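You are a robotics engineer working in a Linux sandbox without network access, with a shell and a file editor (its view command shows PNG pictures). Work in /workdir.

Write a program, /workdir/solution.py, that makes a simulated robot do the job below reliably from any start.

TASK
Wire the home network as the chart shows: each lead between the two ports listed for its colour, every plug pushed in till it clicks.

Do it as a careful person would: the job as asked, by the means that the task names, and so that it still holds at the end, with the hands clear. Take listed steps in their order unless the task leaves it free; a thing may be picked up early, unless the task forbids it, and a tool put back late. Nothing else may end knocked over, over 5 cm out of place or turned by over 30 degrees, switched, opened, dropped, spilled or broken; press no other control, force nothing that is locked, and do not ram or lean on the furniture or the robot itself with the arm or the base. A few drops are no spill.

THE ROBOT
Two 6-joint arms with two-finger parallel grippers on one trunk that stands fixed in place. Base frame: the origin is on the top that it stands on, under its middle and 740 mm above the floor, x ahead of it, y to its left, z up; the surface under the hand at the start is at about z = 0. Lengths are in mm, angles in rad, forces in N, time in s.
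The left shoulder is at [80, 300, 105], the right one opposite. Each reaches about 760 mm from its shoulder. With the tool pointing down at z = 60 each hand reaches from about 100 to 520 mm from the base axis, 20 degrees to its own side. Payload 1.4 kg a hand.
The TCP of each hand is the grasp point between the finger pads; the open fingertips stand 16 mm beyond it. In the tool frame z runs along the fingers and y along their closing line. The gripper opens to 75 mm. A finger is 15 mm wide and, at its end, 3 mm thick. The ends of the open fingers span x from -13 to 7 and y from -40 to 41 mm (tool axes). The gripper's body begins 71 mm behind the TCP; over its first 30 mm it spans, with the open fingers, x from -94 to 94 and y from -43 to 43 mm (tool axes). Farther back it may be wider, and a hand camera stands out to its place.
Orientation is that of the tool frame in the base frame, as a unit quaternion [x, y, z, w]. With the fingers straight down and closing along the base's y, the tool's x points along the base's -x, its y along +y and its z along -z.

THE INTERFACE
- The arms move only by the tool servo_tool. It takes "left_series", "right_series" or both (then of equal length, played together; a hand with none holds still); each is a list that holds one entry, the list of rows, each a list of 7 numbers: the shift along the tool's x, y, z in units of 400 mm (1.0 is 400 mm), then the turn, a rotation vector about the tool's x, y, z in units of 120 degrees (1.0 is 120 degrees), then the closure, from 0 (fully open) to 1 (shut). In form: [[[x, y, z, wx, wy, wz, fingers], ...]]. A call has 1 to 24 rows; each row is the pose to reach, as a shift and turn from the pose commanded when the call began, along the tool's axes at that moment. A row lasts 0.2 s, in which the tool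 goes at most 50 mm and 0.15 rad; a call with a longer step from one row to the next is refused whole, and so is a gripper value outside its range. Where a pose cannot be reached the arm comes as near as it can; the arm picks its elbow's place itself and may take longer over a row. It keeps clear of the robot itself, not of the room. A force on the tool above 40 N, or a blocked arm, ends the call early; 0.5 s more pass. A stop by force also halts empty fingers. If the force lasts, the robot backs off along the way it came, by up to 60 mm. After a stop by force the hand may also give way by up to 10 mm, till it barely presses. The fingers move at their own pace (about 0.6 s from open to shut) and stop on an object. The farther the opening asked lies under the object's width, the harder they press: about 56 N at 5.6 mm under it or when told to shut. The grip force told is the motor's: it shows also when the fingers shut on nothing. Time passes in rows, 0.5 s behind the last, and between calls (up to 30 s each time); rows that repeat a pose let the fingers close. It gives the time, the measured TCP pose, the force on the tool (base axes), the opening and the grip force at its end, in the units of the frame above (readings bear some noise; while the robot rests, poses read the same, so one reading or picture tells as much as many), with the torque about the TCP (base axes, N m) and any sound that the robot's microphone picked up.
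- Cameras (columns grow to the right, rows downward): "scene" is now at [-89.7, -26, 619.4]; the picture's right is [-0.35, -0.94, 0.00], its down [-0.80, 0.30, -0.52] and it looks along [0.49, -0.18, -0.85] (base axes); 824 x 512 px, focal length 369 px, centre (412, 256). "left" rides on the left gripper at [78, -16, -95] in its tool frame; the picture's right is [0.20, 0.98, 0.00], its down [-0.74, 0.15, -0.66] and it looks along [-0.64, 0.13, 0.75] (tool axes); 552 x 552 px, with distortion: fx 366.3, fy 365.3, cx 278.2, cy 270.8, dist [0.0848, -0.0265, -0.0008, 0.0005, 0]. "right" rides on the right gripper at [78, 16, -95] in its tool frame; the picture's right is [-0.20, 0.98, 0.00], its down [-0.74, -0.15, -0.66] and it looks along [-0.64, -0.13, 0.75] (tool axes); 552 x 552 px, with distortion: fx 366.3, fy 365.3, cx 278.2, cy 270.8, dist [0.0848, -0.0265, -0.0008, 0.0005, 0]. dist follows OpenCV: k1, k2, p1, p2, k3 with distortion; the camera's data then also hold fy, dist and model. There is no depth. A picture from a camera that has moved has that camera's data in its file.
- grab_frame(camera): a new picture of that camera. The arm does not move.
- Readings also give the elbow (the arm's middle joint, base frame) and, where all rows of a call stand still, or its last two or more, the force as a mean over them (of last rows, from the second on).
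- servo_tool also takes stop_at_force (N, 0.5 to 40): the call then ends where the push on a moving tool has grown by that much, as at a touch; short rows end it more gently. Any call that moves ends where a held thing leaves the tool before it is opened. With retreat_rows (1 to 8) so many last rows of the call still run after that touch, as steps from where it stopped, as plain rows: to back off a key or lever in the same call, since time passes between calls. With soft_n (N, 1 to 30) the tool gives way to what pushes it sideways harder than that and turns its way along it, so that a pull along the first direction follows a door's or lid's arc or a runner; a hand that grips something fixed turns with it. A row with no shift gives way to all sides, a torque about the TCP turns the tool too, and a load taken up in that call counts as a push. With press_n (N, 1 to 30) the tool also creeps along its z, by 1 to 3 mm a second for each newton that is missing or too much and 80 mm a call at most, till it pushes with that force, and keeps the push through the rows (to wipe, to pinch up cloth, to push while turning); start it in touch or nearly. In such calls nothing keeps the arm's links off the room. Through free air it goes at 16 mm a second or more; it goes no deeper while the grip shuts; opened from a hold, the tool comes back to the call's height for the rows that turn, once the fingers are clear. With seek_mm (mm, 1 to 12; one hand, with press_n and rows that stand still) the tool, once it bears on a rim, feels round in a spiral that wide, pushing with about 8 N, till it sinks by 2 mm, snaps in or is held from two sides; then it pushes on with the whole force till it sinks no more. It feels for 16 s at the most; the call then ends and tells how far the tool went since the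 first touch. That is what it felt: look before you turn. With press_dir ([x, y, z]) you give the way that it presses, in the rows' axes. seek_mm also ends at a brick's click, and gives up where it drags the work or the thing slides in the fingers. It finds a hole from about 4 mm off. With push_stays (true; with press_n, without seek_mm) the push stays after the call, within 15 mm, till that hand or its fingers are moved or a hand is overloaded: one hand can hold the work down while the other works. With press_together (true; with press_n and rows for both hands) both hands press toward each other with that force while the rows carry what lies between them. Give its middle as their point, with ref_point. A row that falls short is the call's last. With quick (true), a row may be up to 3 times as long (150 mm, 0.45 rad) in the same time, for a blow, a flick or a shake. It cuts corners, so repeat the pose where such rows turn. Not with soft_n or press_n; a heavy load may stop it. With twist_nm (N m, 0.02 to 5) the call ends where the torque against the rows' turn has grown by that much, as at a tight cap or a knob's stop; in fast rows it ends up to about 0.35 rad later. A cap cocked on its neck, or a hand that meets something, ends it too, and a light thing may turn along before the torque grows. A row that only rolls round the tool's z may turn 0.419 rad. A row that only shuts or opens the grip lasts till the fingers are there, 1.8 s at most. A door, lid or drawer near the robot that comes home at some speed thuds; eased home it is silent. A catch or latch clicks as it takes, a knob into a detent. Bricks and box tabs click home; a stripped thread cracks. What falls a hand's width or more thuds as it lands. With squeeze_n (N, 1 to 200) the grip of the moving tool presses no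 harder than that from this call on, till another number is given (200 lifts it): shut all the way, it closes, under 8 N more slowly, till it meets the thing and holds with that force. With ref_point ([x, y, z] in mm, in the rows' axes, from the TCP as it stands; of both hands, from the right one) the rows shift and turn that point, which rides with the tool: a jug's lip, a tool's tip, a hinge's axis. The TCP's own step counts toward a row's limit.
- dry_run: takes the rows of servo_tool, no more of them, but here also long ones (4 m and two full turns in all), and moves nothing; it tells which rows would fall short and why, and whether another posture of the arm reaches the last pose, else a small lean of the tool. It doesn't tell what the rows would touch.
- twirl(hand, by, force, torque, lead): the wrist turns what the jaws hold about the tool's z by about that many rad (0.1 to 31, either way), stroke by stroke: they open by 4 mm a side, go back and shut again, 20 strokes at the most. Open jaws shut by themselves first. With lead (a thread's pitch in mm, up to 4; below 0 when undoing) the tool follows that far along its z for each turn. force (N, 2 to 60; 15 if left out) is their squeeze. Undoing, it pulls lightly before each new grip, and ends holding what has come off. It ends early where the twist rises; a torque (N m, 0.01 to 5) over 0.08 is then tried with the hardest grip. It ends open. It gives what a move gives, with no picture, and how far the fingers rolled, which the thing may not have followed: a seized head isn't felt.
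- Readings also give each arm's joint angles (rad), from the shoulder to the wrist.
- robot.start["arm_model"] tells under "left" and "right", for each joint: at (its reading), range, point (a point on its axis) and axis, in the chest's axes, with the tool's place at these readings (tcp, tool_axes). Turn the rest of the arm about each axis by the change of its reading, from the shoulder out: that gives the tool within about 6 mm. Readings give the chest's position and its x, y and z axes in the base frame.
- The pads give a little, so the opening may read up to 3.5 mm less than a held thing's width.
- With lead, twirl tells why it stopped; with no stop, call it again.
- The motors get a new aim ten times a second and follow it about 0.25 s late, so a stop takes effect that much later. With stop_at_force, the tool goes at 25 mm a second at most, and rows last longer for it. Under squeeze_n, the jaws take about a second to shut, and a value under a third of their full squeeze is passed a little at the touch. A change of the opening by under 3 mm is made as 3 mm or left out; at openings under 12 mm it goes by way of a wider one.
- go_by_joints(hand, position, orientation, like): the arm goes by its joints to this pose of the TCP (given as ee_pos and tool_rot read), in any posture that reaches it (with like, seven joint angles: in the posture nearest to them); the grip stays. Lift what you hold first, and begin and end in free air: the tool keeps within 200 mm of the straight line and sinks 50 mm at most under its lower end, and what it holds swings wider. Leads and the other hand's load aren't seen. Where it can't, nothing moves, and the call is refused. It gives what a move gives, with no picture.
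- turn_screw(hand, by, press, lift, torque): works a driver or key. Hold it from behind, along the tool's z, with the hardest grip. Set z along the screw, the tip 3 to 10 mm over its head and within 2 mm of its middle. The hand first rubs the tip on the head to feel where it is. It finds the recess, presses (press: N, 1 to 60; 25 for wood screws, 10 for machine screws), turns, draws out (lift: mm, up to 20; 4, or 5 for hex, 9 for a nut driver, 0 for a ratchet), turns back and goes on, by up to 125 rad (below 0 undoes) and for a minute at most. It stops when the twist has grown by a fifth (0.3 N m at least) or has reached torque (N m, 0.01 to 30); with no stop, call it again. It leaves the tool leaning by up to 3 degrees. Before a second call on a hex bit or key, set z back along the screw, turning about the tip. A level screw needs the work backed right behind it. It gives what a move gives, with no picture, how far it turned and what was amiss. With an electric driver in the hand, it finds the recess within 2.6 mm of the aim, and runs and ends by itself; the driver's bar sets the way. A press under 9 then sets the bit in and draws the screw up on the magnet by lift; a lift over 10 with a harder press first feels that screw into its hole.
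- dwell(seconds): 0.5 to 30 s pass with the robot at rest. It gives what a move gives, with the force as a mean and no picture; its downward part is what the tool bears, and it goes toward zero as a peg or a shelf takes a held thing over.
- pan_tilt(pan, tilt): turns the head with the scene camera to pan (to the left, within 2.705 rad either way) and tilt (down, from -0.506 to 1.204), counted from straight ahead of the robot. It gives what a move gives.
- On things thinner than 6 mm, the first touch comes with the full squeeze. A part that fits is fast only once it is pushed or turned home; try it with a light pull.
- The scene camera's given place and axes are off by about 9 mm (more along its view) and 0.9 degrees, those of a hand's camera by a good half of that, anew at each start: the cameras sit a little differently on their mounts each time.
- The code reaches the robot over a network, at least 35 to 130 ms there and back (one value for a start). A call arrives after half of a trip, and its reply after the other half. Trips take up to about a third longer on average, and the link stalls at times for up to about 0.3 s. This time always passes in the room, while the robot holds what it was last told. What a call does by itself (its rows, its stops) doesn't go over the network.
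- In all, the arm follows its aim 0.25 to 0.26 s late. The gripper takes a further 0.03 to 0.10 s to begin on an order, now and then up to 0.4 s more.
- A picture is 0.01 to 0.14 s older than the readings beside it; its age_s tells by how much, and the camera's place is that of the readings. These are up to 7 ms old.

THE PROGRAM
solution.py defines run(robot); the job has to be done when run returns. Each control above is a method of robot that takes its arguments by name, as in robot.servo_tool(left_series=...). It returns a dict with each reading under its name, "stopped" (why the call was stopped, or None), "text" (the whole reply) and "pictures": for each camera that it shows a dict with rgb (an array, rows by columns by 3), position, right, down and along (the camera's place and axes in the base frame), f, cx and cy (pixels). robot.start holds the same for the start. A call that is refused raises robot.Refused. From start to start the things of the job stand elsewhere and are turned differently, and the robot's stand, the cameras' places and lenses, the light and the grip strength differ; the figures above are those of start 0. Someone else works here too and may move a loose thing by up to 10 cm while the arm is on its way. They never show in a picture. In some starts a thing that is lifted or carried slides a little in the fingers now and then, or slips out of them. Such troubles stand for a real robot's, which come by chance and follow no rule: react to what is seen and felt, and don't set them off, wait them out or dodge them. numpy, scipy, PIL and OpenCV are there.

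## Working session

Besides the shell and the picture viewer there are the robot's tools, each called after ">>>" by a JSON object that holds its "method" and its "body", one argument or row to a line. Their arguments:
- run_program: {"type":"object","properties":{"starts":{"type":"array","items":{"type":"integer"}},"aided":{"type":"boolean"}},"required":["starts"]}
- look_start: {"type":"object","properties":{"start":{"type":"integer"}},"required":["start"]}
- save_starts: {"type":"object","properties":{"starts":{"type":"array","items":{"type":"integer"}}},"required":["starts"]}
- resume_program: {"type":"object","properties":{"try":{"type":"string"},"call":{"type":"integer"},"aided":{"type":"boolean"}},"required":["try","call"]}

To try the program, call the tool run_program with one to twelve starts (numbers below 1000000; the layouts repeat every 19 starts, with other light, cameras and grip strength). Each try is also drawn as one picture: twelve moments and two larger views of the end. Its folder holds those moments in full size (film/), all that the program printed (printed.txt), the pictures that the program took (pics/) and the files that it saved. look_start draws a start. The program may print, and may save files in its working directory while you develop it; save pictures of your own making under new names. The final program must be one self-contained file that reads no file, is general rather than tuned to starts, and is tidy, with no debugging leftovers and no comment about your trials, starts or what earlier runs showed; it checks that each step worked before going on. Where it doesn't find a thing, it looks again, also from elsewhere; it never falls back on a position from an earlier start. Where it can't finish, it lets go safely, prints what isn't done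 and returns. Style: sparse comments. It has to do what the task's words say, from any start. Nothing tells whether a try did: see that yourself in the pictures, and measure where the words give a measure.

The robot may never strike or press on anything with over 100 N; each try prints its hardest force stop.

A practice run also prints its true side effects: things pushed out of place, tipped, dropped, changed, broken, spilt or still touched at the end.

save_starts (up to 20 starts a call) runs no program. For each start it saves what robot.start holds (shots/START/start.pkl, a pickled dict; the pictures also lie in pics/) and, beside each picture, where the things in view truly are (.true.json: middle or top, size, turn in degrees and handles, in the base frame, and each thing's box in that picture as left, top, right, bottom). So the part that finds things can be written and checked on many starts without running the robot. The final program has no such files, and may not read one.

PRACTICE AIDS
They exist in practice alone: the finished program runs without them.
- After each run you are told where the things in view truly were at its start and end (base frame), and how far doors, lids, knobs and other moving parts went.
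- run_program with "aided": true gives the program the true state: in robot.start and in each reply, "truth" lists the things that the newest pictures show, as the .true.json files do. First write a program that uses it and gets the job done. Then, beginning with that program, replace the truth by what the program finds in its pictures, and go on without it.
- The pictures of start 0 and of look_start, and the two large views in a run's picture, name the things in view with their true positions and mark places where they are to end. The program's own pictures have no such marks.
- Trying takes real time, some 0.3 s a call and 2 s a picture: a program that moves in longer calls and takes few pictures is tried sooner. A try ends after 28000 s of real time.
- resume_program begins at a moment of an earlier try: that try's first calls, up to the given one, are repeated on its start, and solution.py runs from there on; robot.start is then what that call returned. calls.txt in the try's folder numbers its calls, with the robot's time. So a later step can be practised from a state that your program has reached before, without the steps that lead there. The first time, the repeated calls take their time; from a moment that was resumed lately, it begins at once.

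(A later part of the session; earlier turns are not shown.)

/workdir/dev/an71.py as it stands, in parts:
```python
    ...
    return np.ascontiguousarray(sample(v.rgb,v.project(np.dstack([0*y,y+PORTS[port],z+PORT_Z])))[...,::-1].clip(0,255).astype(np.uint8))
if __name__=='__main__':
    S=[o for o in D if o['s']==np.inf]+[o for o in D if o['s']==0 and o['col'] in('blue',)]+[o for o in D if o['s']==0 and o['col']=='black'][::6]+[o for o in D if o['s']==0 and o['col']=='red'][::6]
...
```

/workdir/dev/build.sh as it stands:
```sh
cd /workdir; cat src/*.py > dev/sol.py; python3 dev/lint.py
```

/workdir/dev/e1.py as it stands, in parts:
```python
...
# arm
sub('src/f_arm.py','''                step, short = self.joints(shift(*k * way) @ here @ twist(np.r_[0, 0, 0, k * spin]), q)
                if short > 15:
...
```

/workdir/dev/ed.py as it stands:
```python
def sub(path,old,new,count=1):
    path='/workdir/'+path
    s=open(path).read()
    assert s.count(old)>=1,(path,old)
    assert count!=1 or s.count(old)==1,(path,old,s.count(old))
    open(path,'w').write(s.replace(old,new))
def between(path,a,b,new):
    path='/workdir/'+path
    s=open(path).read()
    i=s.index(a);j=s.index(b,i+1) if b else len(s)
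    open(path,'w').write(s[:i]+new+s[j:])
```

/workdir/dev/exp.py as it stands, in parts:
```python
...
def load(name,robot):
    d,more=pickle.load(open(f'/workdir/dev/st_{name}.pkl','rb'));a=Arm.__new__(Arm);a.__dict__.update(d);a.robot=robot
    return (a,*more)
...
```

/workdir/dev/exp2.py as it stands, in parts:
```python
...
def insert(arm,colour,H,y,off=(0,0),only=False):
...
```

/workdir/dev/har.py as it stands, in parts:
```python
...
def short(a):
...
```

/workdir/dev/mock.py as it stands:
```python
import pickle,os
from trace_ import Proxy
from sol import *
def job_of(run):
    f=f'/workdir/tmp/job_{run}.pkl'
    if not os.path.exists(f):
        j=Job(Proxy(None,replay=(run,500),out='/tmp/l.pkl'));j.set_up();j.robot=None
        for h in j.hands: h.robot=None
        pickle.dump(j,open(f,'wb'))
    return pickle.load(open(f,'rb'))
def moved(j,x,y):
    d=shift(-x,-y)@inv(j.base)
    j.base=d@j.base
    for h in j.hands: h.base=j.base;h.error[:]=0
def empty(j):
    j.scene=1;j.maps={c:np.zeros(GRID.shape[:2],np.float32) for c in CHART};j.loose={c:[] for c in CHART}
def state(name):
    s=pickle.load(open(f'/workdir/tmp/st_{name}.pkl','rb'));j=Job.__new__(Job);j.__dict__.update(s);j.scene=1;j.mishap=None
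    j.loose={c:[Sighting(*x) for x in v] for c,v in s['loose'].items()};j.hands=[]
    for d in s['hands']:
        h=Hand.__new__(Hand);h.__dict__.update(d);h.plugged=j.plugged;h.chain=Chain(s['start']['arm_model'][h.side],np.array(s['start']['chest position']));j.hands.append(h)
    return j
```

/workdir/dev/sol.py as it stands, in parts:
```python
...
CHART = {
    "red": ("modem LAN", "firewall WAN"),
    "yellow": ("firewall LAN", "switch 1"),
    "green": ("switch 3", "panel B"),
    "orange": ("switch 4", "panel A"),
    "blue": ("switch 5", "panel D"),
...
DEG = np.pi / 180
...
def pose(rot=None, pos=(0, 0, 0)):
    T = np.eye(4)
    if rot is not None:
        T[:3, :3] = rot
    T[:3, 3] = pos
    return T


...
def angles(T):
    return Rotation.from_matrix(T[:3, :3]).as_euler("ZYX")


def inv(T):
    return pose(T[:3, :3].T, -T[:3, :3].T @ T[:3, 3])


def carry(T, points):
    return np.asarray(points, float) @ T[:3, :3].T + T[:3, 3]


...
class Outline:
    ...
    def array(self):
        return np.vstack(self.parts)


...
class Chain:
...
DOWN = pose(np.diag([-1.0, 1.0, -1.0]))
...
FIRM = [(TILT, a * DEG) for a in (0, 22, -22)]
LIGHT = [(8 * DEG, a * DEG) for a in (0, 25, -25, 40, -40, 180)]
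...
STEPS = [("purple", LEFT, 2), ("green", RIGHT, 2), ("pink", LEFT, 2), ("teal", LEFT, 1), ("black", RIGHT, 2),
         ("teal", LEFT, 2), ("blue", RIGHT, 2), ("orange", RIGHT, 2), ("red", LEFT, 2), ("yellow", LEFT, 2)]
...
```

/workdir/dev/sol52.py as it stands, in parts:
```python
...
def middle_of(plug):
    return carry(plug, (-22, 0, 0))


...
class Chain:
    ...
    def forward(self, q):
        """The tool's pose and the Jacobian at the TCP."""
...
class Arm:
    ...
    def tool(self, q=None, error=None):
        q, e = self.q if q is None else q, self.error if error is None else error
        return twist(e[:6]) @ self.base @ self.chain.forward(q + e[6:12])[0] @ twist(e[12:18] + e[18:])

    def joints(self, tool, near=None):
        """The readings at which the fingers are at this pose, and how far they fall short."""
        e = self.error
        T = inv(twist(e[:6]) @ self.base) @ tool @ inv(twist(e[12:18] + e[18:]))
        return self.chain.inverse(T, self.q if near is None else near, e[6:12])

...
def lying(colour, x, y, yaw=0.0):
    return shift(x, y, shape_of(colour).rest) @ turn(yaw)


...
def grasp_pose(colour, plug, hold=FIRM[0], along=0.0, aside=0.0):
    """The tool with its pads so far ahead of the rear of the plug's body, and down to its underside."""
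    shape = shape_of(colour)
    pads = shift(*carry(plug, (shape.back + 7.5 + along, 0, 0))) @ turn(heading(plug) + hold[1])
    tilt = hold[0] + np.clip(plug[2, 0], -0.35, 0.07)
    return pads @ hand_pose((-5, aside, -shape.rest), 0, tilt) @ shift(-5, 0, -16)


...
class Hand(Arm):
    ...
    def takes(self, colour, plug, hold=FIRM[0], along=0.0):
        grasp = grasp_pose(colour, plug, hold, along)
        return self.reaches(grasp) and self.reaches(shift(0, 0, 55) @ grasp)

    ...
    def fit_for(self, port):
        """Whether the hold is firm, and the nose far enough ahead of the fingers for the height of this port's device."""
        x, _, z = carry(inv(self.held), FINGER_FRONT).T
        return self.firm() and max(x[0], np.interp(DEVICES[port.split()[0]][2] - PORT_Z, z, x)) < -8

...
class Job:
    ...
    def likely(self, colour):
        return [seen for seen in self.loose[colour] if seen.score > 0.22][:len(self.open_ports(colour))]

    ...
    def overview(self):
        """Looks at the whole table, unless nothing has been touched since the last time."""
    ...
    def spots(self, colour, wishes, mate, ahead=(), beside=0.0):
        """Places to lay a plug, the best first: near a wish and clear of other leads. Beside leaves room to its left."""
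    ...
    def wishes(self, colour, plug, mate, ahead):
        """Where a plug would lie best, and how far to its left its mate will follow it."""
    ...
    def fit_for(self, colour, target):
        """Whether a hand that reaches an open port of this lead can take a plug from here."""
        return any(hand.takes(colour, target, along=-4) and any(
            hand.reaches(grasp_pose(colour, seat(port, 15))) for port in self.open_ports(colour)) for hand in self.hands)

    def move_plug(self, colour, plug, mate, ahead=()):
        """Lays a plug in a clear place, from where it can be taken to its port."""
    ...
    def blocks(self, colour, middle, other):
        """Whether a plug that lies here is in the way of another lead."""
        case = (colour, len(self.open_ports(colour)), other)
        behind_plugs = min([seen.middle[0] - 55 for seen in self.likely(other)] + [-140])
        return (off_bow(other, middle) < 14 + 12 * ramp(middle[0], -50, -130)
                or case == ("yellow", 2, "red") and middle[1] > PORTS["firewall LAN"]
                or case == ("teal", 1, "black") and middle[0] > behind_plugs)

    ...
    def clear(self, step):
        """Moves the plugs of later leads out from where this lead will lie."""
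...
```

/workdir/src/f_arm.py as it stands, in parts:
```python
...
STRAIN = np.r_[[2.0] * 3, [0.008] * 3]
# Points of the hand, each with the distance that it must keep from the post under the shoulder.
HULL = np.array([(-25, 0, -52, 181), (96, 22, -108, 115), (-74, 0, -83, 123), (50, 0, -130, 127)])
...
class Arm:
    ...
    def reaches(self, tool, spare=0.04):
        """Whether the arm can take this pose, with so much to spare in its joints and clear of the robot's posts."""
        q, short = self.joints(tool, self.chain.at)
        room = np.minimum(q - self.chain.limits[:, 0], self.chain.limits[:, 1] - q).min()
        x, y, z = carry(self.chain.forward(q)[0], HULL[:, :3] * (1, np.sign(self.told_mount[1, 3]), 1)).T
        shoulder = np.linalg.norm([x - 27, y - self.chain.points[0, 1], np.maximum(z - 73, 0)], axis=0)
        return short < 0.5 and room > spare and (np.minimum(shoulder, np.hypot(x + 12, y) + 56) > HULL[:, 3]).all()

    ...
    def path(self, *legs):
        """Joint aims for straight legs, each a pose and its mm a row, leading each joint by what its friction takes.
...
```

```bash
cd /workdir/dev; ls ../runs/054_start229 ../runs/053*; cut -c1-260 ../runs/054_start229/trace.txt | head -150
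```

```text
../runs/054_start229:
calls.txt
dry.pkl
film
film.png
log00.pkl
pics
printed.txt
solution.py
trace.txt
   3  686   align L -> None 
  13  712   align R -> None 
  23  712   cord black -> . 378 [-299.40 -287.73] [-226.39 -365.80]
  24  712  overview  -> None k=23
  94  712  plug_end pink 0
  94  712   locate pink
  94  712    cord pink -> . 450 [-63.21 151.13] [-68.39 154.16]
 141  712     cord black -> . 384 [-191.94 -364.42] [-304.25 -246.20]
 142  712    overview  -> None k=141
 142  712    cord pink -> . 450 [-61.27 148.00] [-66.31 151.27]
 210  712   locate -> (<-260.9 -195.3 6.2 | 11 -1 0>) 
 211  782   pick L pink <-260.9 -195.3 6.2 | 11 -1 0> (0.52,-0.38) True
 213  787      align L -> None 
 214  788     play -> True SHORT ached as far as the arm can: row 1 (row 1: the arm would meet the robot's body; short by 19.0 mm and 0.035 rad) right_ee_pos: [297.3, -382.0, 148.3] right_tool_rot: [-0.011, 0.995, 0.011, 0.094] right
 215  789      align L -> None 
 216  789     play -> True SHORT ached as far as the arm can: row 1 (row 1: the arm would meet the robot's body; short by 22.0 mm and 0.035 rad) right_ee_pos: [297.3, -382.0, 148.3] right_tool_rot: [-0.011, 0.995, 0.011, 0.094] right
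 220  789    fingers -> (3,False,0.25,31.30,5.50) 
 221  790      align L -> None 
 222  791     play -> True SHORT ached as far as the arm can: row 1 (row 1: the arm would meet the robot's body; short by 11.0 mm and 0.017 rad) right_ee_pos: [297.3, -382.0, 148.3] right_tool_rot: [-0.011, 0.995, 0.011, 0.094] right
 223  792      align L -> None 
 224  793     play -> True SHORT ached as far as the arm can: row 1 (row 1: the arm would meet the robot's body; short by 24.0 mm and 0.017 rad) right_ee_pos: [297.3, -382.0, 148.3] right_tool_rot: [-0.011, 0.995, 0.011, 0.094] right
 225  794      align L -> None 
 226  794     play -> True SHORT ached as far as the arm can: row 1 (row 1: the arm would meet the robot's body; short by 10.0 mm and 0.017 rad) right_ee_pos: [297.3, -382.0, 148.3] right_tool_rot: [-0.011, 0.995, 0.011, 0.094] right
 227  795      align L -> None 
 229  798    descend MISHAP the fingers met something
 229  798   pick MISHAP the fingers met something
 229  798  plug_end MISHAP the fingers met something
 229  798  plug_end pink 1
 229  798   locate pink
 231  798     cord black -> . 312 [-129.39 -362.69] [-123.56 -361.27]
 232  798    overview  -> None k=231
 232  798    cord pink -> . 450 [-59.69 147.98] [-64.76 151.19]
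 281  798     cord black -> . 378 [-300.22 -288.03] [-226.01 -365.75]
 282  798    overview  -> None k=281
 282  798    cord pink -> . 450 [-58.61 146.43] [-52.63 145.91]
 337  798   locate -> (<-261.9 -195.3 6.2 | 10 -1 0>) 
 338  843   pick L pink <-261.9 -195.3 6.2 | 10 -1 0> (0.14,0.00) False
 340  849      align L -> None 
 341  850     play -> True SHORT ached as far as the arm can: row 2 (row 2: the arm would meet the robot's body; short by 16.0 mm and 0.052 rad) right_ee_pos: [301.2, -378.0, 150.3] right_tool_rot: [-0.011, 0.995, 0.013, 0.097] right
 342  850      align L -> None 
 343  852     play -> True SHORT ached as far as the arm can: row 1 (row 1: the arm would meet the robot's body; short by 23.0 mm and 0.052 rad) right_ee_pos: [301.2, -378.0, 150.3] right_tool_rot: [-0.011, 0.995, 0.013, 0.097] right
 347  852    fingers -> (3,False,0.00,24.80,5.46) 
 348  852      align L -> None 
 349  854     play -> True SHORT ached as far as the arm can: row 2 (row 2: the arm would meet the robot's body; short by 5.0 mm and 0.017 rad) right_ee_pos: [301.2, -378.0, 150.3] right_tool_rot: [-0.011, 0.995, 0.013, 0.097] right_
 350  854      align L -> None 
 351  855     play -> True SHORT ached as far as the arm can: row 1 (row 1: the arm would meet the robot's body; short by 17.0 mm and 0.052 rad) right_ee_pos: [301.2, -378.0, 150.3] right_tool_rot: [-0.011, 0.995, 0.013, 0.097] right
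 352  856      align L -> None 
 353  857     play -> True SHORT ached as far as the arm can: row 3 (row 3: the arm would meet the robot's body; short by 19.0 mm and 0.035 rad) right_ee_pos: [301.2, -378.0, 150.3] right_tool_rot: [-0.011, 0.995, 0.013, 0.097] right
 355  857    look L False -> . NOT PLACED
 356  857    latch_up -> 1.38 
 357  857     align L -> None REFUSED
 359  858      align L -> None REFUSED
 361  861      align L -> None 
 362  862    shut L 4 -> None w 13.9 z 7.5
 364  864    shut L 20 -> None w 13.3 z 7.4
 366  864    look L False -> . NOT PLACED
 367  864    refit L -> (<-262.5 -192.9 8.3 | 11 -1 0>,0.83) held <28.0 0.4 12.2 | 0 -23 -0>
 367  864    latch_up -> 1.24 
 369  868   lean_back L <-196.0 -200.0 6.0 | 0 0 0>
 372  875     play -> True SHORT ached as far as the arm can: row 1 (row 1: the arm would meet the robot's body; short by 6.0 mm and 0.017 rad) right_ee_pos: [301.2, -378.0, 150.4] right_tool_rot: [-0.011, 0.995, 0.013, 0.097] right_
 372  875    bear_down L 5 -> None w 13.7 z 3.6
 373  876      align L -> None 
 375  878    shut L 20 -> None w 13.5 z 3.8
 378  878    refit L -> (<-192.1 -198.5 9.6 | -1 -7 0>,0.94) held <29.4 0.3 5.2 | -1 -2 -0>
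 378  878    latch_up -> 2.89 
 378  878   lean_back -> None held <29.4 0.3 5.2 | -1 -2 -0>
 382  884   plug_in L switch 6
 386  884    refit L -> (<-14.9 -47.7 43.0 | -0 1 -0>,0.97) held <29.4 0.2 5.1 | -1 -1 -0>
 389  884     offset L switch 6 -> [0.67 -4.97 15.28] 
 390  891    gauge L switch 6 -> None held <29.2 0.2 5.2 | -1 -1 -0>
 393  891    offset L switch 6 -> [3.76 0.25 -0.08] 
 394  897    rock L switch 6 12 4 2 0 -> True -152.0
 396  897    offset L switch 6 -> [9.40 0.09 -0.12] 
 397  901    rock L switch 6 18 11.00 3 4 -> True -245.0 snap
 400  906  plug_end pink 2
 400  906   locate pink
 402  906     cord black -> . 378 [-300.48 -288.06] [-225.21 -365.70]
 403  906    overview  -> None k=402
 403  906    cord pink -> . 414 [-28.00 -48.80] [-223.05 -137.97]
 411  906   locate -> (<-235.6 -149.5 6.2 | -126 3 5>) 
 411  906   move_plug pink <-235.6 -149.5 6.2 | -126 3 5> None
 412  918    pick L pink <-235.6 -149.5 6.2 | -126 3 5> (0.52,0.00) False
 416  918      look L True -> . NOT PLACED
 418  918     fingers -> (6,True,0.00,24.80,5.46) 
 419  929     descend -> False LANDED
 421  932       align L -> None 
 423  937     descend -> False LANDED
 425  940       align L -> None 
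 427  945     descend -> False LANDED
 429  945     look L False -> . NOT PLACED
 430  945     latch_up -> 2.32 
 432  948     shut L 4 -> None w 14.2 z 11.9
 434  950     shut L 20 -> None w 13.5 z 11.8
 436  950     look L False -> . NOT PLACED
 437  950     refit L -> (<-231.4 -153.5 5.6 | -122 9 0>,0.74) held <24.5 -1.2 -3.0 | -2 2 -0>
 437  950     latch_up -> 2.34 
 440  961    lay L <-172.0 -260.0 6.0 | -55 0 0>
 449  961   cord black -> . 384 [-190.38 -364.41] [-303.77 -245.56]
 450  961  overview  -> None k=449ls: cannot access '../runs/053*': No such file or directory
```

View /workdir/runs/054_start229/film.png

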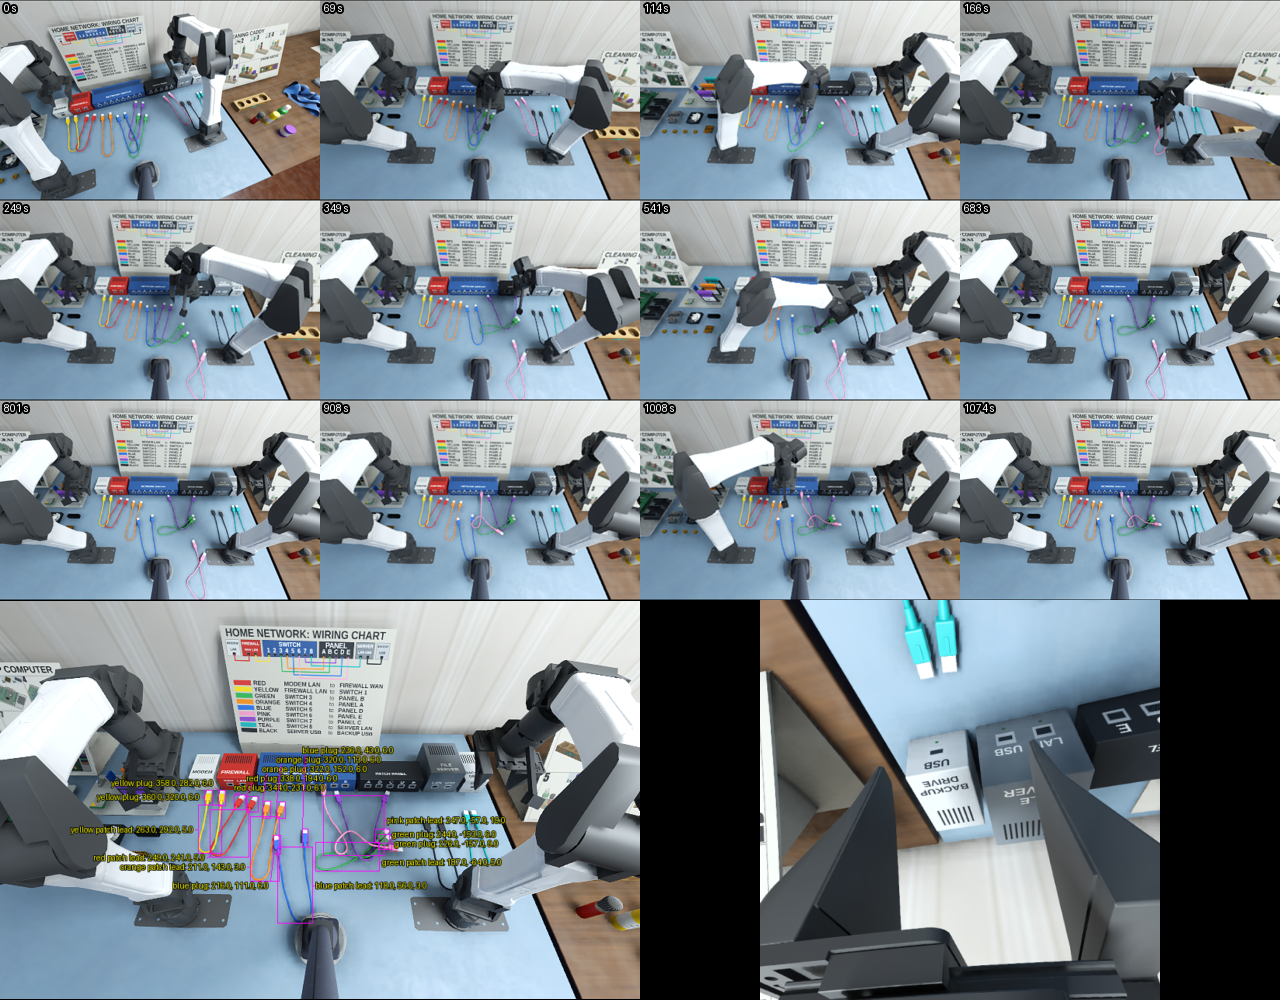

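```bash
cd /workdir/dev; cat > an54.py <<'EOF'
import pickle,collections,re
from sol import *
out,model,chest=pickle.load(open('/workdir/runs/054_start229/dry.pkl','rb'))
print(collections.Counter(re.sub(r'[-\d.]+','#',t)[:110] for *_,t in out).most_common(8))
chains={s:Chain(model[s],np.array(chest)) for s in model if s in('left','right')}
print(chains['left'].points,chains['left'].axes,chains['left'].at,chains['left'].tool)
def jp(ch,q):
    T=np.eye(4);P=[]
    for axis,point,a in zip(ch.axes,ch.points,q-ch.at):
        P.append(carry(T,point));rot=cv2.Rodrigues(axis*a)[0];T=T@pose(rot,point-rot@point)
    return np.array(P)
bad=np.array(["robot's body" in t for *_,t in out])
if __name__=='__main__':
  print(bad.sum())
  for (s,P,q,t),b in zip(out,bad):
    if b:
        g=1 if s=='left' else -1
        J=jp(chains[s],q)*(1,g,1)
        print(s[0],np.round(P[:3,3]*(1,g,1)),'yaw %.0f tilt %.0f'%(g*angles(P@DOWN)[0]/DEG,-angles(P@DOWN)[1]/DEG),'q0 %.2f'%(g*q[0]),np.round(J[2]),np.round(J[3]),np.round(J[4]),re.findall(r'short by [\d.]+',t)[:1])
EOF
python an54.py | cut -c1-220
```

```text
[('every row is in reach', 839), ("left hand would fall short: row # (row #: the arm would meet the robot's body; short by # mm and # rad; no cle", 28), ("right hand would fall short: row # (row #: the arm would meet the
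[[ 59.9 300.2  64.1]
 [ 79.9 300.  105. ]
 [192.7 298.8 343.7]
 [444.9 296.3 348.4]
 [483.5 295.9 273.9]
 [443.5 295.9 239.1]] [[ 0.          0.         -1.        ]
 [ 0.0099995   0.99995     0.        ]
 [ 0.0099995   0.99995     0.        ]
 [ 0.0099995   0.99995     0.        ]
 [ 0.99987187 -0.00999972 -0.01249965]
 [ 0.01259946  0.01129951  0.99985678]] [0.01012 0.44157 1.35071 1.36171 1.55928 0.01501] [[-9.99907232e-01 -5.12147334e-03 -1.26212887e-02  3.97900000e+02]
 [-4.97915551e-03  9.99923962e-01 -1.12817569e-02  2.94200000e+02]
 [ 1.26781082e-02 -1.12178669e-02 -9.99856702e-01  1.08700000e+02]
 [ 0.00000000e+00  0.00000000e+00  0.00000000e+00  1.00000000e+00]]
55
l [ 130. -231.   15.] yaw -55 tilt 30 q0 1.48 [ 79.  87. 284.] [ 101. -161.  247.] [ 107. -229.  199.] ['short by 35.0']
l [ 146. -253.   15.] yaw -61 tilt 30 q0 1.45 [ 89.  71. 263.] [ 120. -179.  246.] [ 129. -248.  200.] ['short by 21.0']
l [  82. -185.   45.] yaw -15 tilt 14 q0 1.52 [ 72.  70. 265.] [  84. -180.  291.] [  87. -225.  220.] ['short by 29.0']
l [  71. -250.   15.] yaw -67 tilt 30 q0 1.58 [ 57.  77. 273.] [  54. -174.  246.] [  53. -244.  200.] ['short by 87.0']
l [ 143. -235.   15.] yaw -47 tilt 30 q0 1.47 [ 83.  78. 274.] [ 109. -171.  248.] [ 116. -238.  198.] ['short by 24.0']
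l [ 118. -184.   15.] yaw -44 tilt 8 q0 1.42 [ 95.  59. 245.] [ 132. -190.  259.] [ 139. -237.  190.] ['short by 16.0']
l [  95. -180.   15.] yaw -51 tilt 8 q0 1.47 [ 83.  64. 255.] [ 107. -187.  259.] [ 112. -235.  190.] ['short by 28.0']
l [ 133. -176.   15.] yaw -30 tilt 30 q0 1.50 [ 74. 114. 309.] [  92. -131.  251.] [  97. -191.  193.] ['short by 10.0']
l [  81. -173.   15.] yaw -24 tilt -0 q0 1.45 [ 90.  59. 247.] [ 121. -191.  255.] [ 126. -230.  181.] ['short by 29.0']
l [  65. -233.   15.] yaw -30 tilt 30 q0 1.64 [ 44.  59. 249.] [  28. -192.  253.] [  24. -249.  191.] ['short by 87.0']
l [  84. -205.   15.] yaw -46 tilt 30 q0 1.59 [ 57. 103. 300.] [  53. -144.  249.] [  52. -209.  196.] ['short by 52.0']
l [ 101. -209.   15.] yaw -91 tilt 30 q0 1.48 [ 77. 116. 311.] [  99. -127.  245.] [ 105. -198.  201.] ['short by 40.0']
l [ 107. -162.   15.] yaw -54 tilt 8 q0 1.45 [ 87.  80. 276.] [ 118. -169.  259.] [ 124. -217.  191.] ['short by 7.0']
l [ 102. -168.   15.] yaw -1 tilt 14 q0 1.47 [ 81.  84. 281.] [ 105. -166.  261.] [ 109. -207.  188.] ['short by 15.0']
l [ 114. -158.   15.] yaw -1 tilt 30 q0 1.55 [ 64.  93. 291.] [  69. -157.  255.] [  70. -197.  182.] ['short by 11.0']
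l [ 214. -189.   15.] yaw -1 tilt 30 q0 1.35 [112.  68. 254.] [ 167. -178.  254.] [ 178. -226.  186.] ['short by 11.0']
l [ 121. -263.   15.] yaw -65 tilt 30 q0 1.49 [ 79.  64. 256.] [  99. -187.  246.] [ 105. -257.  200.] ['short by 57.0']
l [ 107. -171.   15.] yaw -52 tilt 8 q0 1.45 [ 88.  72. 265.] [ 119. -179.  259.] [ 125. -226.  191.] ['short by 13.0']
l [  91. -197.   15.] yaw -27 tilt 14 q0 1.51 [ 75.  63. 254.] [  92. -189.  260.] [  95. -237.  192.] ['short by 42.0']
l [  93. -164.   15.] yaw -29 tilt 8 q0 1.46 [ 83.  82. 278.] [ 110. -168.  260.] [ 115. -213.  189.] ['short by 16.0']
l [ 107. -180.   15.] yaw -2 tilt 14 q0 1.47 [ 83.  73. 267.] [ 109. -178.  261.] [ 114. -220.  188.] ['short by 18.0']
l [  82. -262.   15.] yaw -95 tilt 30 q0 1.52 [ 71.  71. 265.] [  84. -180.  245.] [  88. -251.  201.] ['short by 86.0']
l [  91. -166.   15.] yaw 28 tilt 8 q0 1.46 [ 83.  89. 286.] [ 110. -160.  260.] [ 114. -196.  184.] ['short by 3.0']
l [ 102. -178.   15.] yaw -88 tilt 14 q0 1.48 [ 78.  88. 285.] [ 100. -162.  259.] [ 105. -218.  197.] ['short by 29.0']
l [  72. -150.   15.] yaw -88 tilt 8 q0 1.54 [ 66.  90. 288.] [  72. -160.  259.] [  74. -210.  191.] ['short by 17.0']
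l [  64. -194.   15.] yaw -35 tilt 30 q0 1.64 [ 46. 101. 298.] [  29. -147.  252.] [  25. -206.  192.] ['short by 52.0']
l [  91. -298.   15.] yaw -82 tilt 30 q0 1.53 [ 72.  26. 177.] [  83. -216.  245.] [  86. -287.  201.] ['short by 99.0']
l [  84. -191.   15.] yaw -92 tilt 30 q0 1.51 [ 70. 131. 322.] [  83. -109.  245.] [  87. -180.  201.] ['short by 38.0']
r [  94. -249.   15.] yaw -73 tilt 30 q0 -1.53 [ 69.  80. 278.] [  80. -170.  246.] [  83. -240.  200.] ['short by 83.0']
r [  98. -147.   15.] yaw -13 tilt 30 q0 -1.58 [ 57. 118. 313.] [  54. -127.  254.] [  53. -176.  186.] ['short by 15.0']
r [  80. -199.   15.] yaw 11 tilt 14 q0 -1.53 [ 71.  50. 234.] [  83. -201.  261.] [  84. -238.  186.] ['short by 48.0']
r [ 113. -158.   15.] yaw -29 tilt 14 q0 -1.45 [ 84.  99. 296.] [ 114. -148.  260.] [ 120. -198.  193.] ['short by 12.0']
r [  90. -172.   15.] yaw -2 tilt -0 q0 -1.42 [ 95.  75. 269.] [ 134. -173.  255.] [ 140. -212.  181.] ['short by 25.0']
r [ 106. -174.   15.] yaw -37 tilt 30 q0 -1.55 [ 64. 122. 317.] [  69. -121.  251.] [  71. -184.  194.] ['short by 26.0']
r [  73. -158.   45.] yaw -42 tilt 30 q0 -1.62 [ 52. 145. 332.] [  41. -102.  280.] [  38. -165.  225.] ['short by 17.0']
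r [  84. -170.   45.] yaw -6 tilt 14 q0 -1.51 [ 72.  84. 282.] [  86. -168.  291.] [  89. -210.  218.] ['short by 23.0']
r [  85. -183.   15.] yaw 19 tilt -0 q0 -1.43 [ 91.  80. 275.] [ 126. -169.  255.] [ 132. -208.  181.] ['short by 20.0']
r [ 132. -171.   15.] yaw -42 tilt 8 q0 -1.39 [101.  71. 262.] [ 145. -177.  259.] [ 154. -224.  190.] ['short by 9.0']
r [  72. -132.   15.] yaw 8 tilt 14 q0 -1.54 [ 66. 114. 310.] [  75. -134.  261.] [  76. -171.  186.] ['short by 5.0']
r [ 122. -174.   15.] yaw -45 tilt 14 q0 -1.44 [ 89.  87. 284.] [ 122. -161.  260.] [ 129. -214.  195.] ['short by 15.0']
r [  77. -169.   15.] yaw -33 tilt 30 q0 -1.62 [ 52. 120. 315.] [  40. -123.  252.] [  38. -182.  192.] ['short by 34.0']
r [  80. -205.   15.] yaw -26 tilt 30 q0 -1.61 [ 50.  81. 279.] [  40. -169.  253.] [  37. -224.  190.] ['short by 67.0']
r [  81. -196.   15.] yaw -45 tilt 8 q0 -1.50 [ 77.  47. 229.] [  94. -203.  259.] [  98. -250.  190.] ['short by 57.0']
r [  77. -168.   15.] yaw -27 tilt -0 q0 -1.46 [ 87.  63. 253.] [ 116. -188.  255.] [ 120. -227.  181.] ['short by 36.0']
r [  91. -226.   45.] yaw -38 tilt 30 q0 -1.58 [ 58.  79. 276.] [  56. -173.  281.] [  55. -235.  224.] ['short by 61.0']
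r [ 128. -227.   45.] yaw -57 tilt 30 q0 -1.48 [ 78.  95. 293.] [ 101. -156.  277.] [ 107. -224.  229.] ['short by 31.0']
r [  96. -179.   15.] yaw -32 tilt -0 q0 -1.42 [ 97.  45. 221.] [ 134. -202.  255.] [ 139. -241.  181.] ['short by 35.0']
r [  78. -250.   15.] yaw -29 tilt 30 q0 -1.61 [ 49.  38. 211.] [  39. -210.  253.] [  37. -267.  191.] ['short by 96.0']
r [ 188. -144.   15.] yaw 28 tilt 30 q0 -1.38 [103.  70. 260.] [ 150. -178.  254.] [ 155. -203.  174.] ['short by 14.0']
r [ 131. -165.   15.] yaw -30 tilt 14 q0 -1.42 [ 92.  92. 288.] [ 131. -155.  260.] [ 139. -205.  193.] ['short by 7.0']
r [ 136. -212.   15.] yaw -54 tilt 30 q0 -1.47 [ 80. 103. 300.] [ 106. -143.  247.] [ 113. -211.  199.] ['short by 34.0']
r [ 176. -133.   15.] yaw 26 tilt 30 q0 -1.41 [ 96.  83. 277.] [ 137. -165.  254.] [ 142. -192.  175.] ['short by 11.0']
r [  81. -207.   45.] yaw -80 tilt 30 q0 -1.54 [ 65. 123. 317.] [  72. -126.  275.] [  74. -197.  231.] ['short by 58.0']
r [  62. -165.   15.] yaw -29 tilt -0 q0 -1.49 [ 79.  64. 257.] [ 100. -187.  255.] [ 103. -226.  181.] ['short by 41.0']
r [ 184. -143.   15.] yaw 27 tilt 30 q0 -1.39 [101.  73. 264.] [ 146. -175.  254.] [ 151. -201.  175.] ['short by 14.0']
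```

```bash
cd /workdir/dev; cat > an55.py <<'EOF'
from an54 import *
def margins(s,q):
    ch=chains[s];g=1 if s=='right' else -1
    x,y,z=carry(ch.forward(q)[0],HULL[:,:3]*(1,g,1)).T
    return np.linalg.norm([x-27,np.abs(y)-abs(ch.points[0,1]),np.maximum(z-73,0)],axis=0)-HULL[:,3]
M=np.array([margins(s,q) for s,P,q,t in out])
m=M.min(1)
print('bad margins',np.sort(m[bad]).round())
print('good margins',np.sort(m[~bad])[:60].round())
for (s,P,q,t),b,mm in zip(out,bad,M):
    if b and mm.min()>0: print(s,P[:3,3].round(),mm.round(),t[:150])
print([t[:200] for *_,t in out if "robot's body" not in t and 'every' not in t])
EOF
python an55.py | tail -22 | cut -c1-900
```

```text
 [444.9 296.3 348.4]
 [483.5 295.9 273.9]
 [443.5 295.9 239.1]] [[ 0.          0.         -1.        ]
 [ 0.0099995   0.99995     0.        ]
 [ 0.0099995   0.99995     0.        ]
 [ 0.0099995   0.99995     0.        ]
 [ 0.99987187 -0.00999972 -0.01249965]
 [ 0.01259946  0.01129951  0.99985678]] [0.01012 0.44157 1.35071 1.36171 1.55928 0.01501] [[-9.99907232e-01 -5.12147334e-03 -1.26212887e-02  3.97900000e+02]
 [-4.97915551e-03  9.99923962e-01 -1.12817569e-02  2.94200000e+02]
 [ 1.26781082e-02 -1.12178669e-02 -9.99856702e-01  1.08700000e+02]
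 [ 0.00000000e+00  0.00000000e+00  0.00000000e+00  1.00000000e+00]]
bad margins [-118. -113. -111. -111. -104.  -95.  -80.  -79.  -73.  -69.  -68.  -67.
  -66.  -60.  -59.  -58.  -57.  -54.  -53.  -53.  -49.  -48.  -48.  -47.
  -46.  -41.  -41.  -41.  -40.  -40.  -40.  -38.  -34.  -34.  -33.  -32.
  -32.  -30.  -30.  -28.  -27.  -27.  -27.  -26.  -24.  -23.  -22.  -18.
  -17.  -15.  -14.  -13.  -10.   -9.   -2.]
good margins [-73. -59. -58. -50. -40. -35. -31. -29. -24. -20. -20. -19. -18. -16.
 -16. -15. -14. -13. -12. -11. -11. -11. -10.  -9.  -9.  -9.  -9.  -8.
  -8.  -7.  -7.  -5.  -5.  -4.  -4.  -3.  -2.  -2.  -2.  -2.  -2.  -0.
  -0.   0.   0.   1.   1.   2.   3.   3.   4.   5.   5.   5.   6.   7.
   7.   7.   8.   8.]
['left hand would fall short: row 1 (row 1: the arm would meet the other arm; short by 19.0 mm and 0.087 rad; no clear posture reaches the last pose from here; it does with the tool turned by [0.035, 0.', 'left hand would fall short: row 1 (row 1: the arm would meet the other arm; short by 62.0 mm and 0.07 rad; no clear posture reaches the last pose from here)', 'left hand would fall short: row 1 (row 1: the arm would meet the other arm; short by 41.0 mm and 0.175 rad; no clear posture reaches the last pose from here)', 'left hand would fall short: row 1 (row 1: the arm would meet the other arm; short by 23.0 mm and 0.052 rad; no clear posture reaches the last pose from here; it does with the tool turned by [-0.227, -', 'right hand would fall short: row 1 (row 1: the arm would meet the other arm; short by 7.0 mm and 0.017 rad; no clear posture reaches the last pose from here; it does wit
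```

```bash
cd /workdir/dev; cat > /tmp/e3.py <<'EOF'
import sys; sys.path.insert(0,'/workdir/dev')
from ed import *
f='src/f_arm.py'
sub(f,"[x - 27, y - self.chain.points[0, 1], np.maximum(z - 73, 0)]","[x - 27, np.abs(y) - abs(self.chain.points[0, 1]), np.maximum(z - 73, 0)]")
sub(f,"must keep from the post under the shoulder.","must keep from the posts under the shoulders.")
EOF
python /tmp/e3.py; sh build.sh; cat > an56.py <<'EOF'
from mock import *
j=job_of('045_start104');moved(j,407,42)
print('base-frame nose positions; F=firm L=light R=reversed c=cord only (at 70 behind), per hand: left/right')
for yaw in (0,):
  for x in range(330,30,-20):
    row=''
    for y in range(60,-500,-20):
        P=j.base@lying('pink',x,y,yaw*DEG);P[2,3]=6;s=''
        for h in j.hands:
            s+='F' if any(h.takes('pink',P,o) for o in FIRM) else 'L' if any(h.takes('pink',P,o) for o in LIGHT[:-1]) else 'R' if h.takes('pink',P,LIGHT[-1]) else '.'
        row+=s+' '
    print('%4d'%x,row)
print('    ',' '.join('%2d'%(abs(y)//10) for y in range(60,-500,-20)))
EOF
time python an56.py; grep -n "GRID =" ../src/*.py; cat ../src/e_cords.py
```

```text
base-frame nose positions; F=firm L=light R=reversed c=cord only (at 70 behind), per hand: left/right
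 330 FF FF FF FF FF FF FF FF FF FF FF FF FF FF .F .F .F .F .F .F .F .F .F .F .F .F .F .F 
 310 FF FF FF FF FF FF FF FF FF FF FF FF FF FF .F .F .F .F .F .F .F .F .F .F .F .F .F .F 
 290 FF FF FF FF FF FF FF FF FF FF FF FF FF FF FF .F .F .F .F .F .F .F .F .F .F .F .F .F 
 270 FF FF FF FF FF FF FF FF FF FF FF FF FF FF FF .F .F .F .L .L .L .F .F .F .F .F .F .F 
 250 FF FF FF FF FF FF FF FF FF FF FF FF FF FF FF .F .L .L .L .L .L .L .F .F .F .F .F .F 
 230 FF FF FF FF FF FF FF FF FF FF FF FF FF FF FF .L .L .L .L .L .L .L .F .F .F .F .F .F 
 210 FF FF FF FF FF FF FF FF FF FF FF FF FF .L .L .. .. .. .. .. .. .. .L .L .F .F .F .F 
 190 FF FF FF FF FF FF FF FF FF FF FF FF .L .. .. .. .. .. .. .. .. .. .. .. .L .F .F .F 
 170 FF FF LF LL FL FF FF FF FF FF FF LL .. .. .. .. .. .. .. .. .. .. .. .. .. .L .F .F 
 150 FF FF LL LL LL FF FF FF FF FF FF .L .. .. .. .. .. .. .. .. .. .. .. .. .. .. .F .F 
 130 LL LL .. .. .. LL LL FF FF FF LL .. .. .. .. .. .. .. .. .. .. .. .. .. .. .. .L .F 
 110 .. .. .. .. .. .. .. LL FF FF .L .. .. .. .. .. .. .. .. .. .. .. .. .. .. .. .. .F 
  90 .. .. .. .. .. .. .. .. LL FF .. .. .. .. .. .. .. .. .. .. .. .. .. .. .. .. .. .F 
  70 .. .. .. .. .. .. .. .. L. LL .. .. .. .. .. .. .. .. .. .. .. .. .. .. .. .. .. .L 
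  50 .. .. .. .. .. .. .. .. .. .. .. .. .. .. .. .. .. .. .. .. .. .. .. .. .. .. .. .L 
      6  4  2  0  2  4  6  8 10 12 14 16 18 20 22 24 26 28 30 32 34 36 38 40 42 44 46 48
../src/e_cords.py:7:GRID = np.moveaxis(np.mgrid[-400:30:2, -530:381:2, 3:4][..., 0], 0, -1).astype(float)


# ---------------------------------------------------------------- cords in a picture

CORD = 5.5
STEP = 6.0
GRID = np.moveaxis(np.mgrid[-400:30:2, -530:381:2, 3:4][..., 0], 0, -1).astype(float)
# The way that each lead's colour lies off the table's (degrees), which blur does not change.
TINTS = {"red": -1, "orange": -32, "yellow": -63, "green": -140, "teal": -171, "blue": 125, "purple": 50, "pink": 4}


def lead_length(colour):
    return 396.0 if colour in ("red", "yellow", "black") else 462.0


def leg_length(colour):
    """From a nose to the bend in the middle of the lead."""
    return 165.0 if colour in ("red", "yellow", "black") else 205.0


def lead_maps(view):
    """How much each lead shows at each cell of the table."""
    uv = view.project(GRID)
    r, g, b = np.moveaxis(sample(view.rgb, uv) * view.gain / TABLE_COLOUR, -1, 0)
    tint = np.arctan2(b - g, r - g)
    # White lies the same way as orange.
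    strong = ramp(np.hypot(b - g, r - g) - 0.3 * np.maximum(np.cos(tint + 0.5), 0) ** 12, 0.1, 0.26)
    maps = {colour: strong * ramp(np.abs(wrap(tint - way * DEG)), 0.36, 0.2) for colour, way in TINTS.items()}
    dark = ramp(sample(view.shade, uv) * np.maximum((r + g) / (2 * b + 0.01), 1), 0.85, 0.6)
    # The table's edge is a dark line too, but has no table to its right.
    inside = (np.cumsum((dark < 0.3) & (strong < 0.3) & (b > 0.6), axis=1) > 2) | (GRID[..., 1] > -480)
    maps["black"] = dark * (1 - strong) * (0.4 + 0.6 * ramp(GRID[..., 0], -25, -45)) * inside * (GRID[..., 1] < 290)
    return {colour: np.float32(shown * view.shows(uv) * (GRID[..., 0] < -6)) for colour, shown in maps.items()}


def on_grid(values, points):
    return sample(np.pad(values, 1), (points[..., 1::-1] - GRID[0, 0, 1::-1]) / 2 + 1)


def trace(maps, colour, starts, length):
    """The smooth line that runs most on a lead, from one of these (x, y, heading). It may pass under other leads."""
    own = cv2.GaussianBlur(maps[colour], (0, 0), 0.8)
    lead = np.maximum(own, 0.25 * np.max([maps[other] for other in TINTS], 0)) - 0.3
    lines, ways, scores = starts[:, None, :2], starts[:, 2], np.zeros(len(starts))
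    bends, best = np.array([-45, -32, -20, -11, -4, 0, 4, 11, 20, 32, 45]) * DEG, (0.0, lines[0])
    for _ in range(round(length / STEP)):
        ways = ways[:, None] + bends
        steps = STEP * np.dstack([np.cos(ways), np.sin(ways)])
        ends = lines[:, -1:] + steps
        new = (np.linalg.norm(ends[:, :, None] - lines[:, None, :-3], axis=-1) > 5).all(-1)
        scores = scores[:, None] + np.where(new, on_grid(lead, ends) + on_grid(lead, ends - steps / 2), -0.6) - 2 * bends ** 2
        order = np.argsort(-scores, axis=None)
        cells = np.round(np.dstack([ends / 3, wrap(ways) / 0.3])).reshape(-1, 3)[order] @ (1e5, 1e2, 1)
        i, j = np.divmod(order[np.sort(np.unique(cells, return_index=True)[1])[:400]], len(bends))
        lines, ways, scores = np.hstack([lines[i], ends[i, j, None]]), ways[i, j], scores[i, j]
        best = max(best, (scores[0], lines[0]), key=lambda pair: pair[0])
    return np.insert(best[1], 2, CORD / 2, axis=1)


def trace_loose(maps, colour, length):
    """The line of a lead from one end to the other, wherever it lies."""
    dense, seeds = cv2.GaussianBlur(maps[colour], (0, 0), 0.8) * cv2.GaussianBlur(maps[colour], (0, 0), 8), []
    for _ in range(12):
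        j, i = cv2.minMaxLoc(dense)[3]
        cv2.circle(dense, (j, i), 12, 0, -1)
        seeds += [(*GRID[i, j, :2], way * DEG) for way in range(0, 360, 30)]
    line = trace(maps, colour, np.array(seeds), length)
    for _ in range(2 * (len(line) > 16)):
        back = trace(maps, colour, np.array([(*line[-3, :2], np.arctan2(*(line[-6] - line[-3])[1::-1]))]), length)
        line = back if len(back) > 0.7 * len(line) else line
    # A line that has jumped from one plug to the other is opened there, where the lead is thickest.
    thick = gaussian_filter1d(on_grid(cv2.GaussianBlur(maps[colour], (0, 0), 2.5), line), 3, mode="wrap")
    jump = thick.argmax()
    return np.roll(line, -jump, 0) if np.linalg.norm(line[0] - line[-1]) < 70 and 8 < jump < len(line) - 9 else line


def cord_shift(view, colour, points):
    """How far to the side of these points a cord is seen to lie, or None."""
    aside = np.arange(-14, 14.1, 0.5)
    moves = aside[:, None] * unit(np.cross((0, 0, 1), points[-1] - points[0]))
    like = gaussian_filter1d(like_lead(colour, tones(view, view.project(points + moves[:, None]))).mean(1), 3)
    k = np.argmax(like - 0.015 * np.abs(aside))
    return moves[k] if like[k] > 0.35 else None
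real	0m26.599s
user	0m26.321s
sys	0m0.082s
```

```bash
cd /workdir/dev; cat > an57.py <<'EOF'
from mock import *
import json,time
from har import short
j=job_of('054_start229')
def P(k,cam,run='052_start229'):
    p=json.load(open(f'/workdir/runs/{run}/pics/{k:03d}_{cam}.json'));p['rgb']=cv2.imread(f'/workdir/runs/{run}/pics/{k:03d}_{cam}.png')[:,:,::-1];return p
K=[0]
class Fake:
    Refused=ZeroDivisionError
    def grab_frame(s,camera): return {'pictures':{camera:P(K[0],camera)}}
j.robot=Fake()
Hand.withdraw=lambda s:None
def pick(s,colour,plug,hold,dark):
    s.q=s.joints(grasp_pose(colour,plug,hold),s.chain.at)[0];s.held=inv(s.tool())@plug;s.colour=colour;print('  pick',s.side,short(plug),hold)
Hand.pick=pick;Hand.bring=lambda *a:None
def lay(s,T): print('  lay',short(T),'base',short(inv(j.base)@T));s.held=None
Hand.lay=lay
later=[n for n,_,e in STEPS if e==2]
for k in 77,101:
    K[0]=k;j.plugged.clear();j.loose={c:[] for c in CHART};j.scene=None;j.overview();sc=j.scene
    pl=[s.plug for s in j.likely('pink')];print(k,[short(p) for p in pl]);keep=list(j.loose['pink'])
    for a,b in (pl,pl[::-1]):
        j.scene=sc;j.loose['pink']=list(keep);j.laid['pink']=[]
        w,bes=j.wishes('pink',a,b,later[:2]);print(' wish',short(w[0]),bes,j.blocks('pink',middle_of(a),'purple'))
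        T=j.spots('pink',w,b,later[:2],bes);print(' ',[(int(t[0,3]),int(t[1,3]),'*'*j.fit_for('pink',t)) for t in T[:60]])
        t=time.time();j.move_plug('pink',a,b,later[:2]);print('  t',time.time()-t)
EOF
python an57.py
```

```text
77 ['<-29.8 -238.6 6.0 | 17 0 0>', '<-14.5 -276.5 6.0 | 17 0 0>']
 wish <-150.0 -255.0 6.0 | 0 0 0> -40.0 True
  [(-192, -216, '*'), (-180, -212, '*'), (-204, -216, ''), (-192, -200, '*'), (-204, -200, '*'), (-224, -220, ''), (-224, -224, ''), (-220, -224, ''), (-224, -200, ''), (-244, -200, ''), (-236, -244, ''), (-228, -340, ''), (-228, -344, ''), (-200, -224, ''), (-244, -204, ''), (-256, -180, ''), (-40, -324, '*'), (-220, -344, ''), (-220, -340, ''), (-264, -188, ''), (-44, -332, '*'), (-244, -340, ''), (-228, -364, ''), (-36, -320, '*'), (-244, -344, ''), (-264, -180, ''), (-48, -344, '*'), (-180, -200, '*'), (-40, -344, '*'), (-44, -320, '*'), (-260, -160, '*'), (-236, -264, ''), (-264, -160, '*'), (-224, -384, ''), (-244, -364, ''), (-244, -296, ''), (-220, -384, ''), (-220, -364, ''), (-220, -244, ''), (-244, -304, ''), (-32, -364, '*'), (-152, -252, ''), (-180, -224, '*'), (-48, -364, '*'), (-244, -384, ''), (-224, -404, ''), (-200, -344, ''), (-164, -256, ''), (-240, -292, ''), (-140, -252, ''), (-220, -404, ''), (-240, -320, ''), (-160, -240, ''), (-244, -404, ''), (-200, -340, ''), (-264, -396, ''), (-224, -424, ''), (-220, -428, ''), (-264, -404, ''), (-140, -240, '*')]
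  pick right <-29.8 -238.6 6.0 | 17 0 0> (0.13962634015954636, 0.0)
  lay <-192.0 -216.0 6.0 | 0 0 0> base <203.1 -173.4 6.0 | -1 0 0>
  t 0.3383505344390869
 wish <-150.0 -295.0 6.0 | 0 0 0> 40.0 False
  [(-192, -256, ''), (-180, -252, ''), (-204, -256, ''), (-192, -240, ''), (-204, -240, ''), (-224, -260, ''), (-224, -264, ''), (-220, -264, ''), (-224, -240, ''), (-244, -240, ''), (-236, -284, ''), (-228, -380, ''), (-228, -384, ''), (-200, -264, ''), (-244, -244, ''), (-256, -220, ''), (-40, -364, '*'), (-220, -384, ''), (-220, -380, ''), (-264, -228, ''), (-44, -372, '*'), (-244, -380, ''), (-228, -404, ''), (-36, -360, '*'), (-244, -384, ''), (-264, -220, ''), (-48, -384, '*'), (-180, -240, ''), (-40, -384, '*'), (-44, -360, '*'), (-260, -200, ''), (-236, -304, ''), (-264, -200, ''), (-224, -424, ''), (-244, -404, ''), (-244, -336, ''), (-220, -424, ''), (-220, -404, ''), (-220, -284, ''), (-244, -344, ''), (-32, -404, '*'), (-152, -292, ''), (-180, -264, ''), (-48, -404, '*'), (-244, -424, ''), (-224, -444, ''), (-200, -384, ''), (-164, -296, ''), (-240, -332, ''), (-140, -292, ''), (-220, -444, ''), (-240, -360, ''), (-160, -280, ''), (-244, -444, ''), (-200, -380, ''), (-264, -436, ''), (-224, -464, ''), (-220, -468, ''), (-264, -444, ''), (-140, -280, '')]
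  pick right <-14.5 -276.5 6.0 | 17 0 0> (0.5235987755982988, 0.0)
  lay <-40.0 -364.0 6.0 | 0 0 0> base <353.4 -323.2 6.0 | -1 0 0>
  t 0.48673057556152344
101 ['<-111.1 -184.9 6.0 | 16 0 0>', '<-178.0 -239.8 6.0 | -32 0 0>']
 wish <-178.0 -197.8 6.0 | 0 0 0> 0.0 True
  [(-264, -204, ''), (-192, -192, '*'), (-260, -204, ''), (-268, -200, ''), (-180, -92, '*'), (-268, -148, '*'), (-260, -200, ''), (-184, -92, '*'), (-268, -140, '*'), (-216, -244, ''), (-216, -240, ''), (-224, -244, ''), (-176, -104, '*'), (-260, -148, '*'), (-128, -240, '*'), (-204, -192, '*'), (-224, -240, ''), (-128, -244, '*'), (-192, -40, ''), (-120, -244, '*'), (-184, -44, ''), (-180, -44, ''), (-160, -92, '*'), (-196, -80, ''), (-188, -260, ''), (-176, -260, ''), (-160, -52, '*'), (-160, -260, ''), (-240, -204, ''), (-120, -240, '*'), (-204, -40, ''), (-260, -140, '*'), (-184, -104, '*'), (-180, -40, ''), (-176, -264, ''), (-184, -264, ''), (-240, -200, ''), (-160, -264, ''), (-204, -264, ''), (-204, -84, ''), (-244, -244, ''), (-100, -252, '*'), (-176, 4, '*'), (-140, -264, ''), (-204, -80, ''), (-224, -264, ''), (-160, 4, '*'), (-184, 4, '*'), (-120, -264, '*'), (-176, 44, '*'), (-184, 44, '*'), (-160, 44, '*'), (-204, 44, '*'), (-140, 4, '*'), (-244, -240, ''), (-224, 44, '*'), (-140, 44, '*'), (-244, 44, '*'), (-264, 40, '*'), (-120, 48, '*')]
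  pick right <-111.1 -184.9 6.0 | 16 0 0> (0.5235987755982988, 0.0)
  lay <-192.0 -192.0 6.0 | 0 0 0> base <203.4 -149.4 6.0 | -1 0 0>
  t 0.2830464839935303
 wish <-150.0 -295.0 6.0 | 0 0 0> 0.0 False
  [(-148, -296, ''), (-148, -304, ''), (-140, -296, ''), (-140, -304, ''), (-164, -296, ''), (-148, -280, ''), (-164, -304, ''), (-140, -280, ''), (-164, -280, ''), (-120, -296, ''), (-120, -280, ''), (-184, -296, ''), (-184, -304, ''), (-184, -280, ''), (-152, -260, ''), (-140, -260, ''), (-164, -260, ''), (-100, -296, ''), (-120, -260, '*'), (-184, -260, ''), (-100, -280, '*'), (-204, -296, ''), (-204, -304, ''), (-204, -280, ''), (-120, -304, ''), (-204, -260, ''), (-192, -344, ''), (-80, -296, '*'), (-100, -260, '*'), (-80, -280, '*'), (-204, -344, ''), (-224, -296, ''), (-224, -304, ''), (-224, -280, ''), (-128, -240, '*'), (-200, -340, ''), (-204, -340, ''), (-224, -260, ''), (-224, -340, ''), (-224, -344, ''), (-60, -296, '*'), (-80, -260, '*'), (-60, -280, '*'), (-244, -296, ''), (-244, -304, ''), (-188, -384, ''), (-212, -240, ''), (-108, -388, ''), (-128, -396, ''), (-204, -384, ''), (-228, -364, ''), (-180, -392, ''), (-100, -388, ''), (-44, -304, '*'), (-40, -296, '*'), (-144, -396, ''), (-40, -304, '*'), (-244, -340, ''), (-44, -324, '*'), (-40, -324, '*')]
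  pick right <-178.0 -239.8 6.0 | -32 0 0> (0.5235987755982988, 0.0)
  lay <-120.0 -260.0 6.0 | 0 0 0> base <274.6 -218.2 6.0 | -1 0 0>
  t 0.5411293506622314
```

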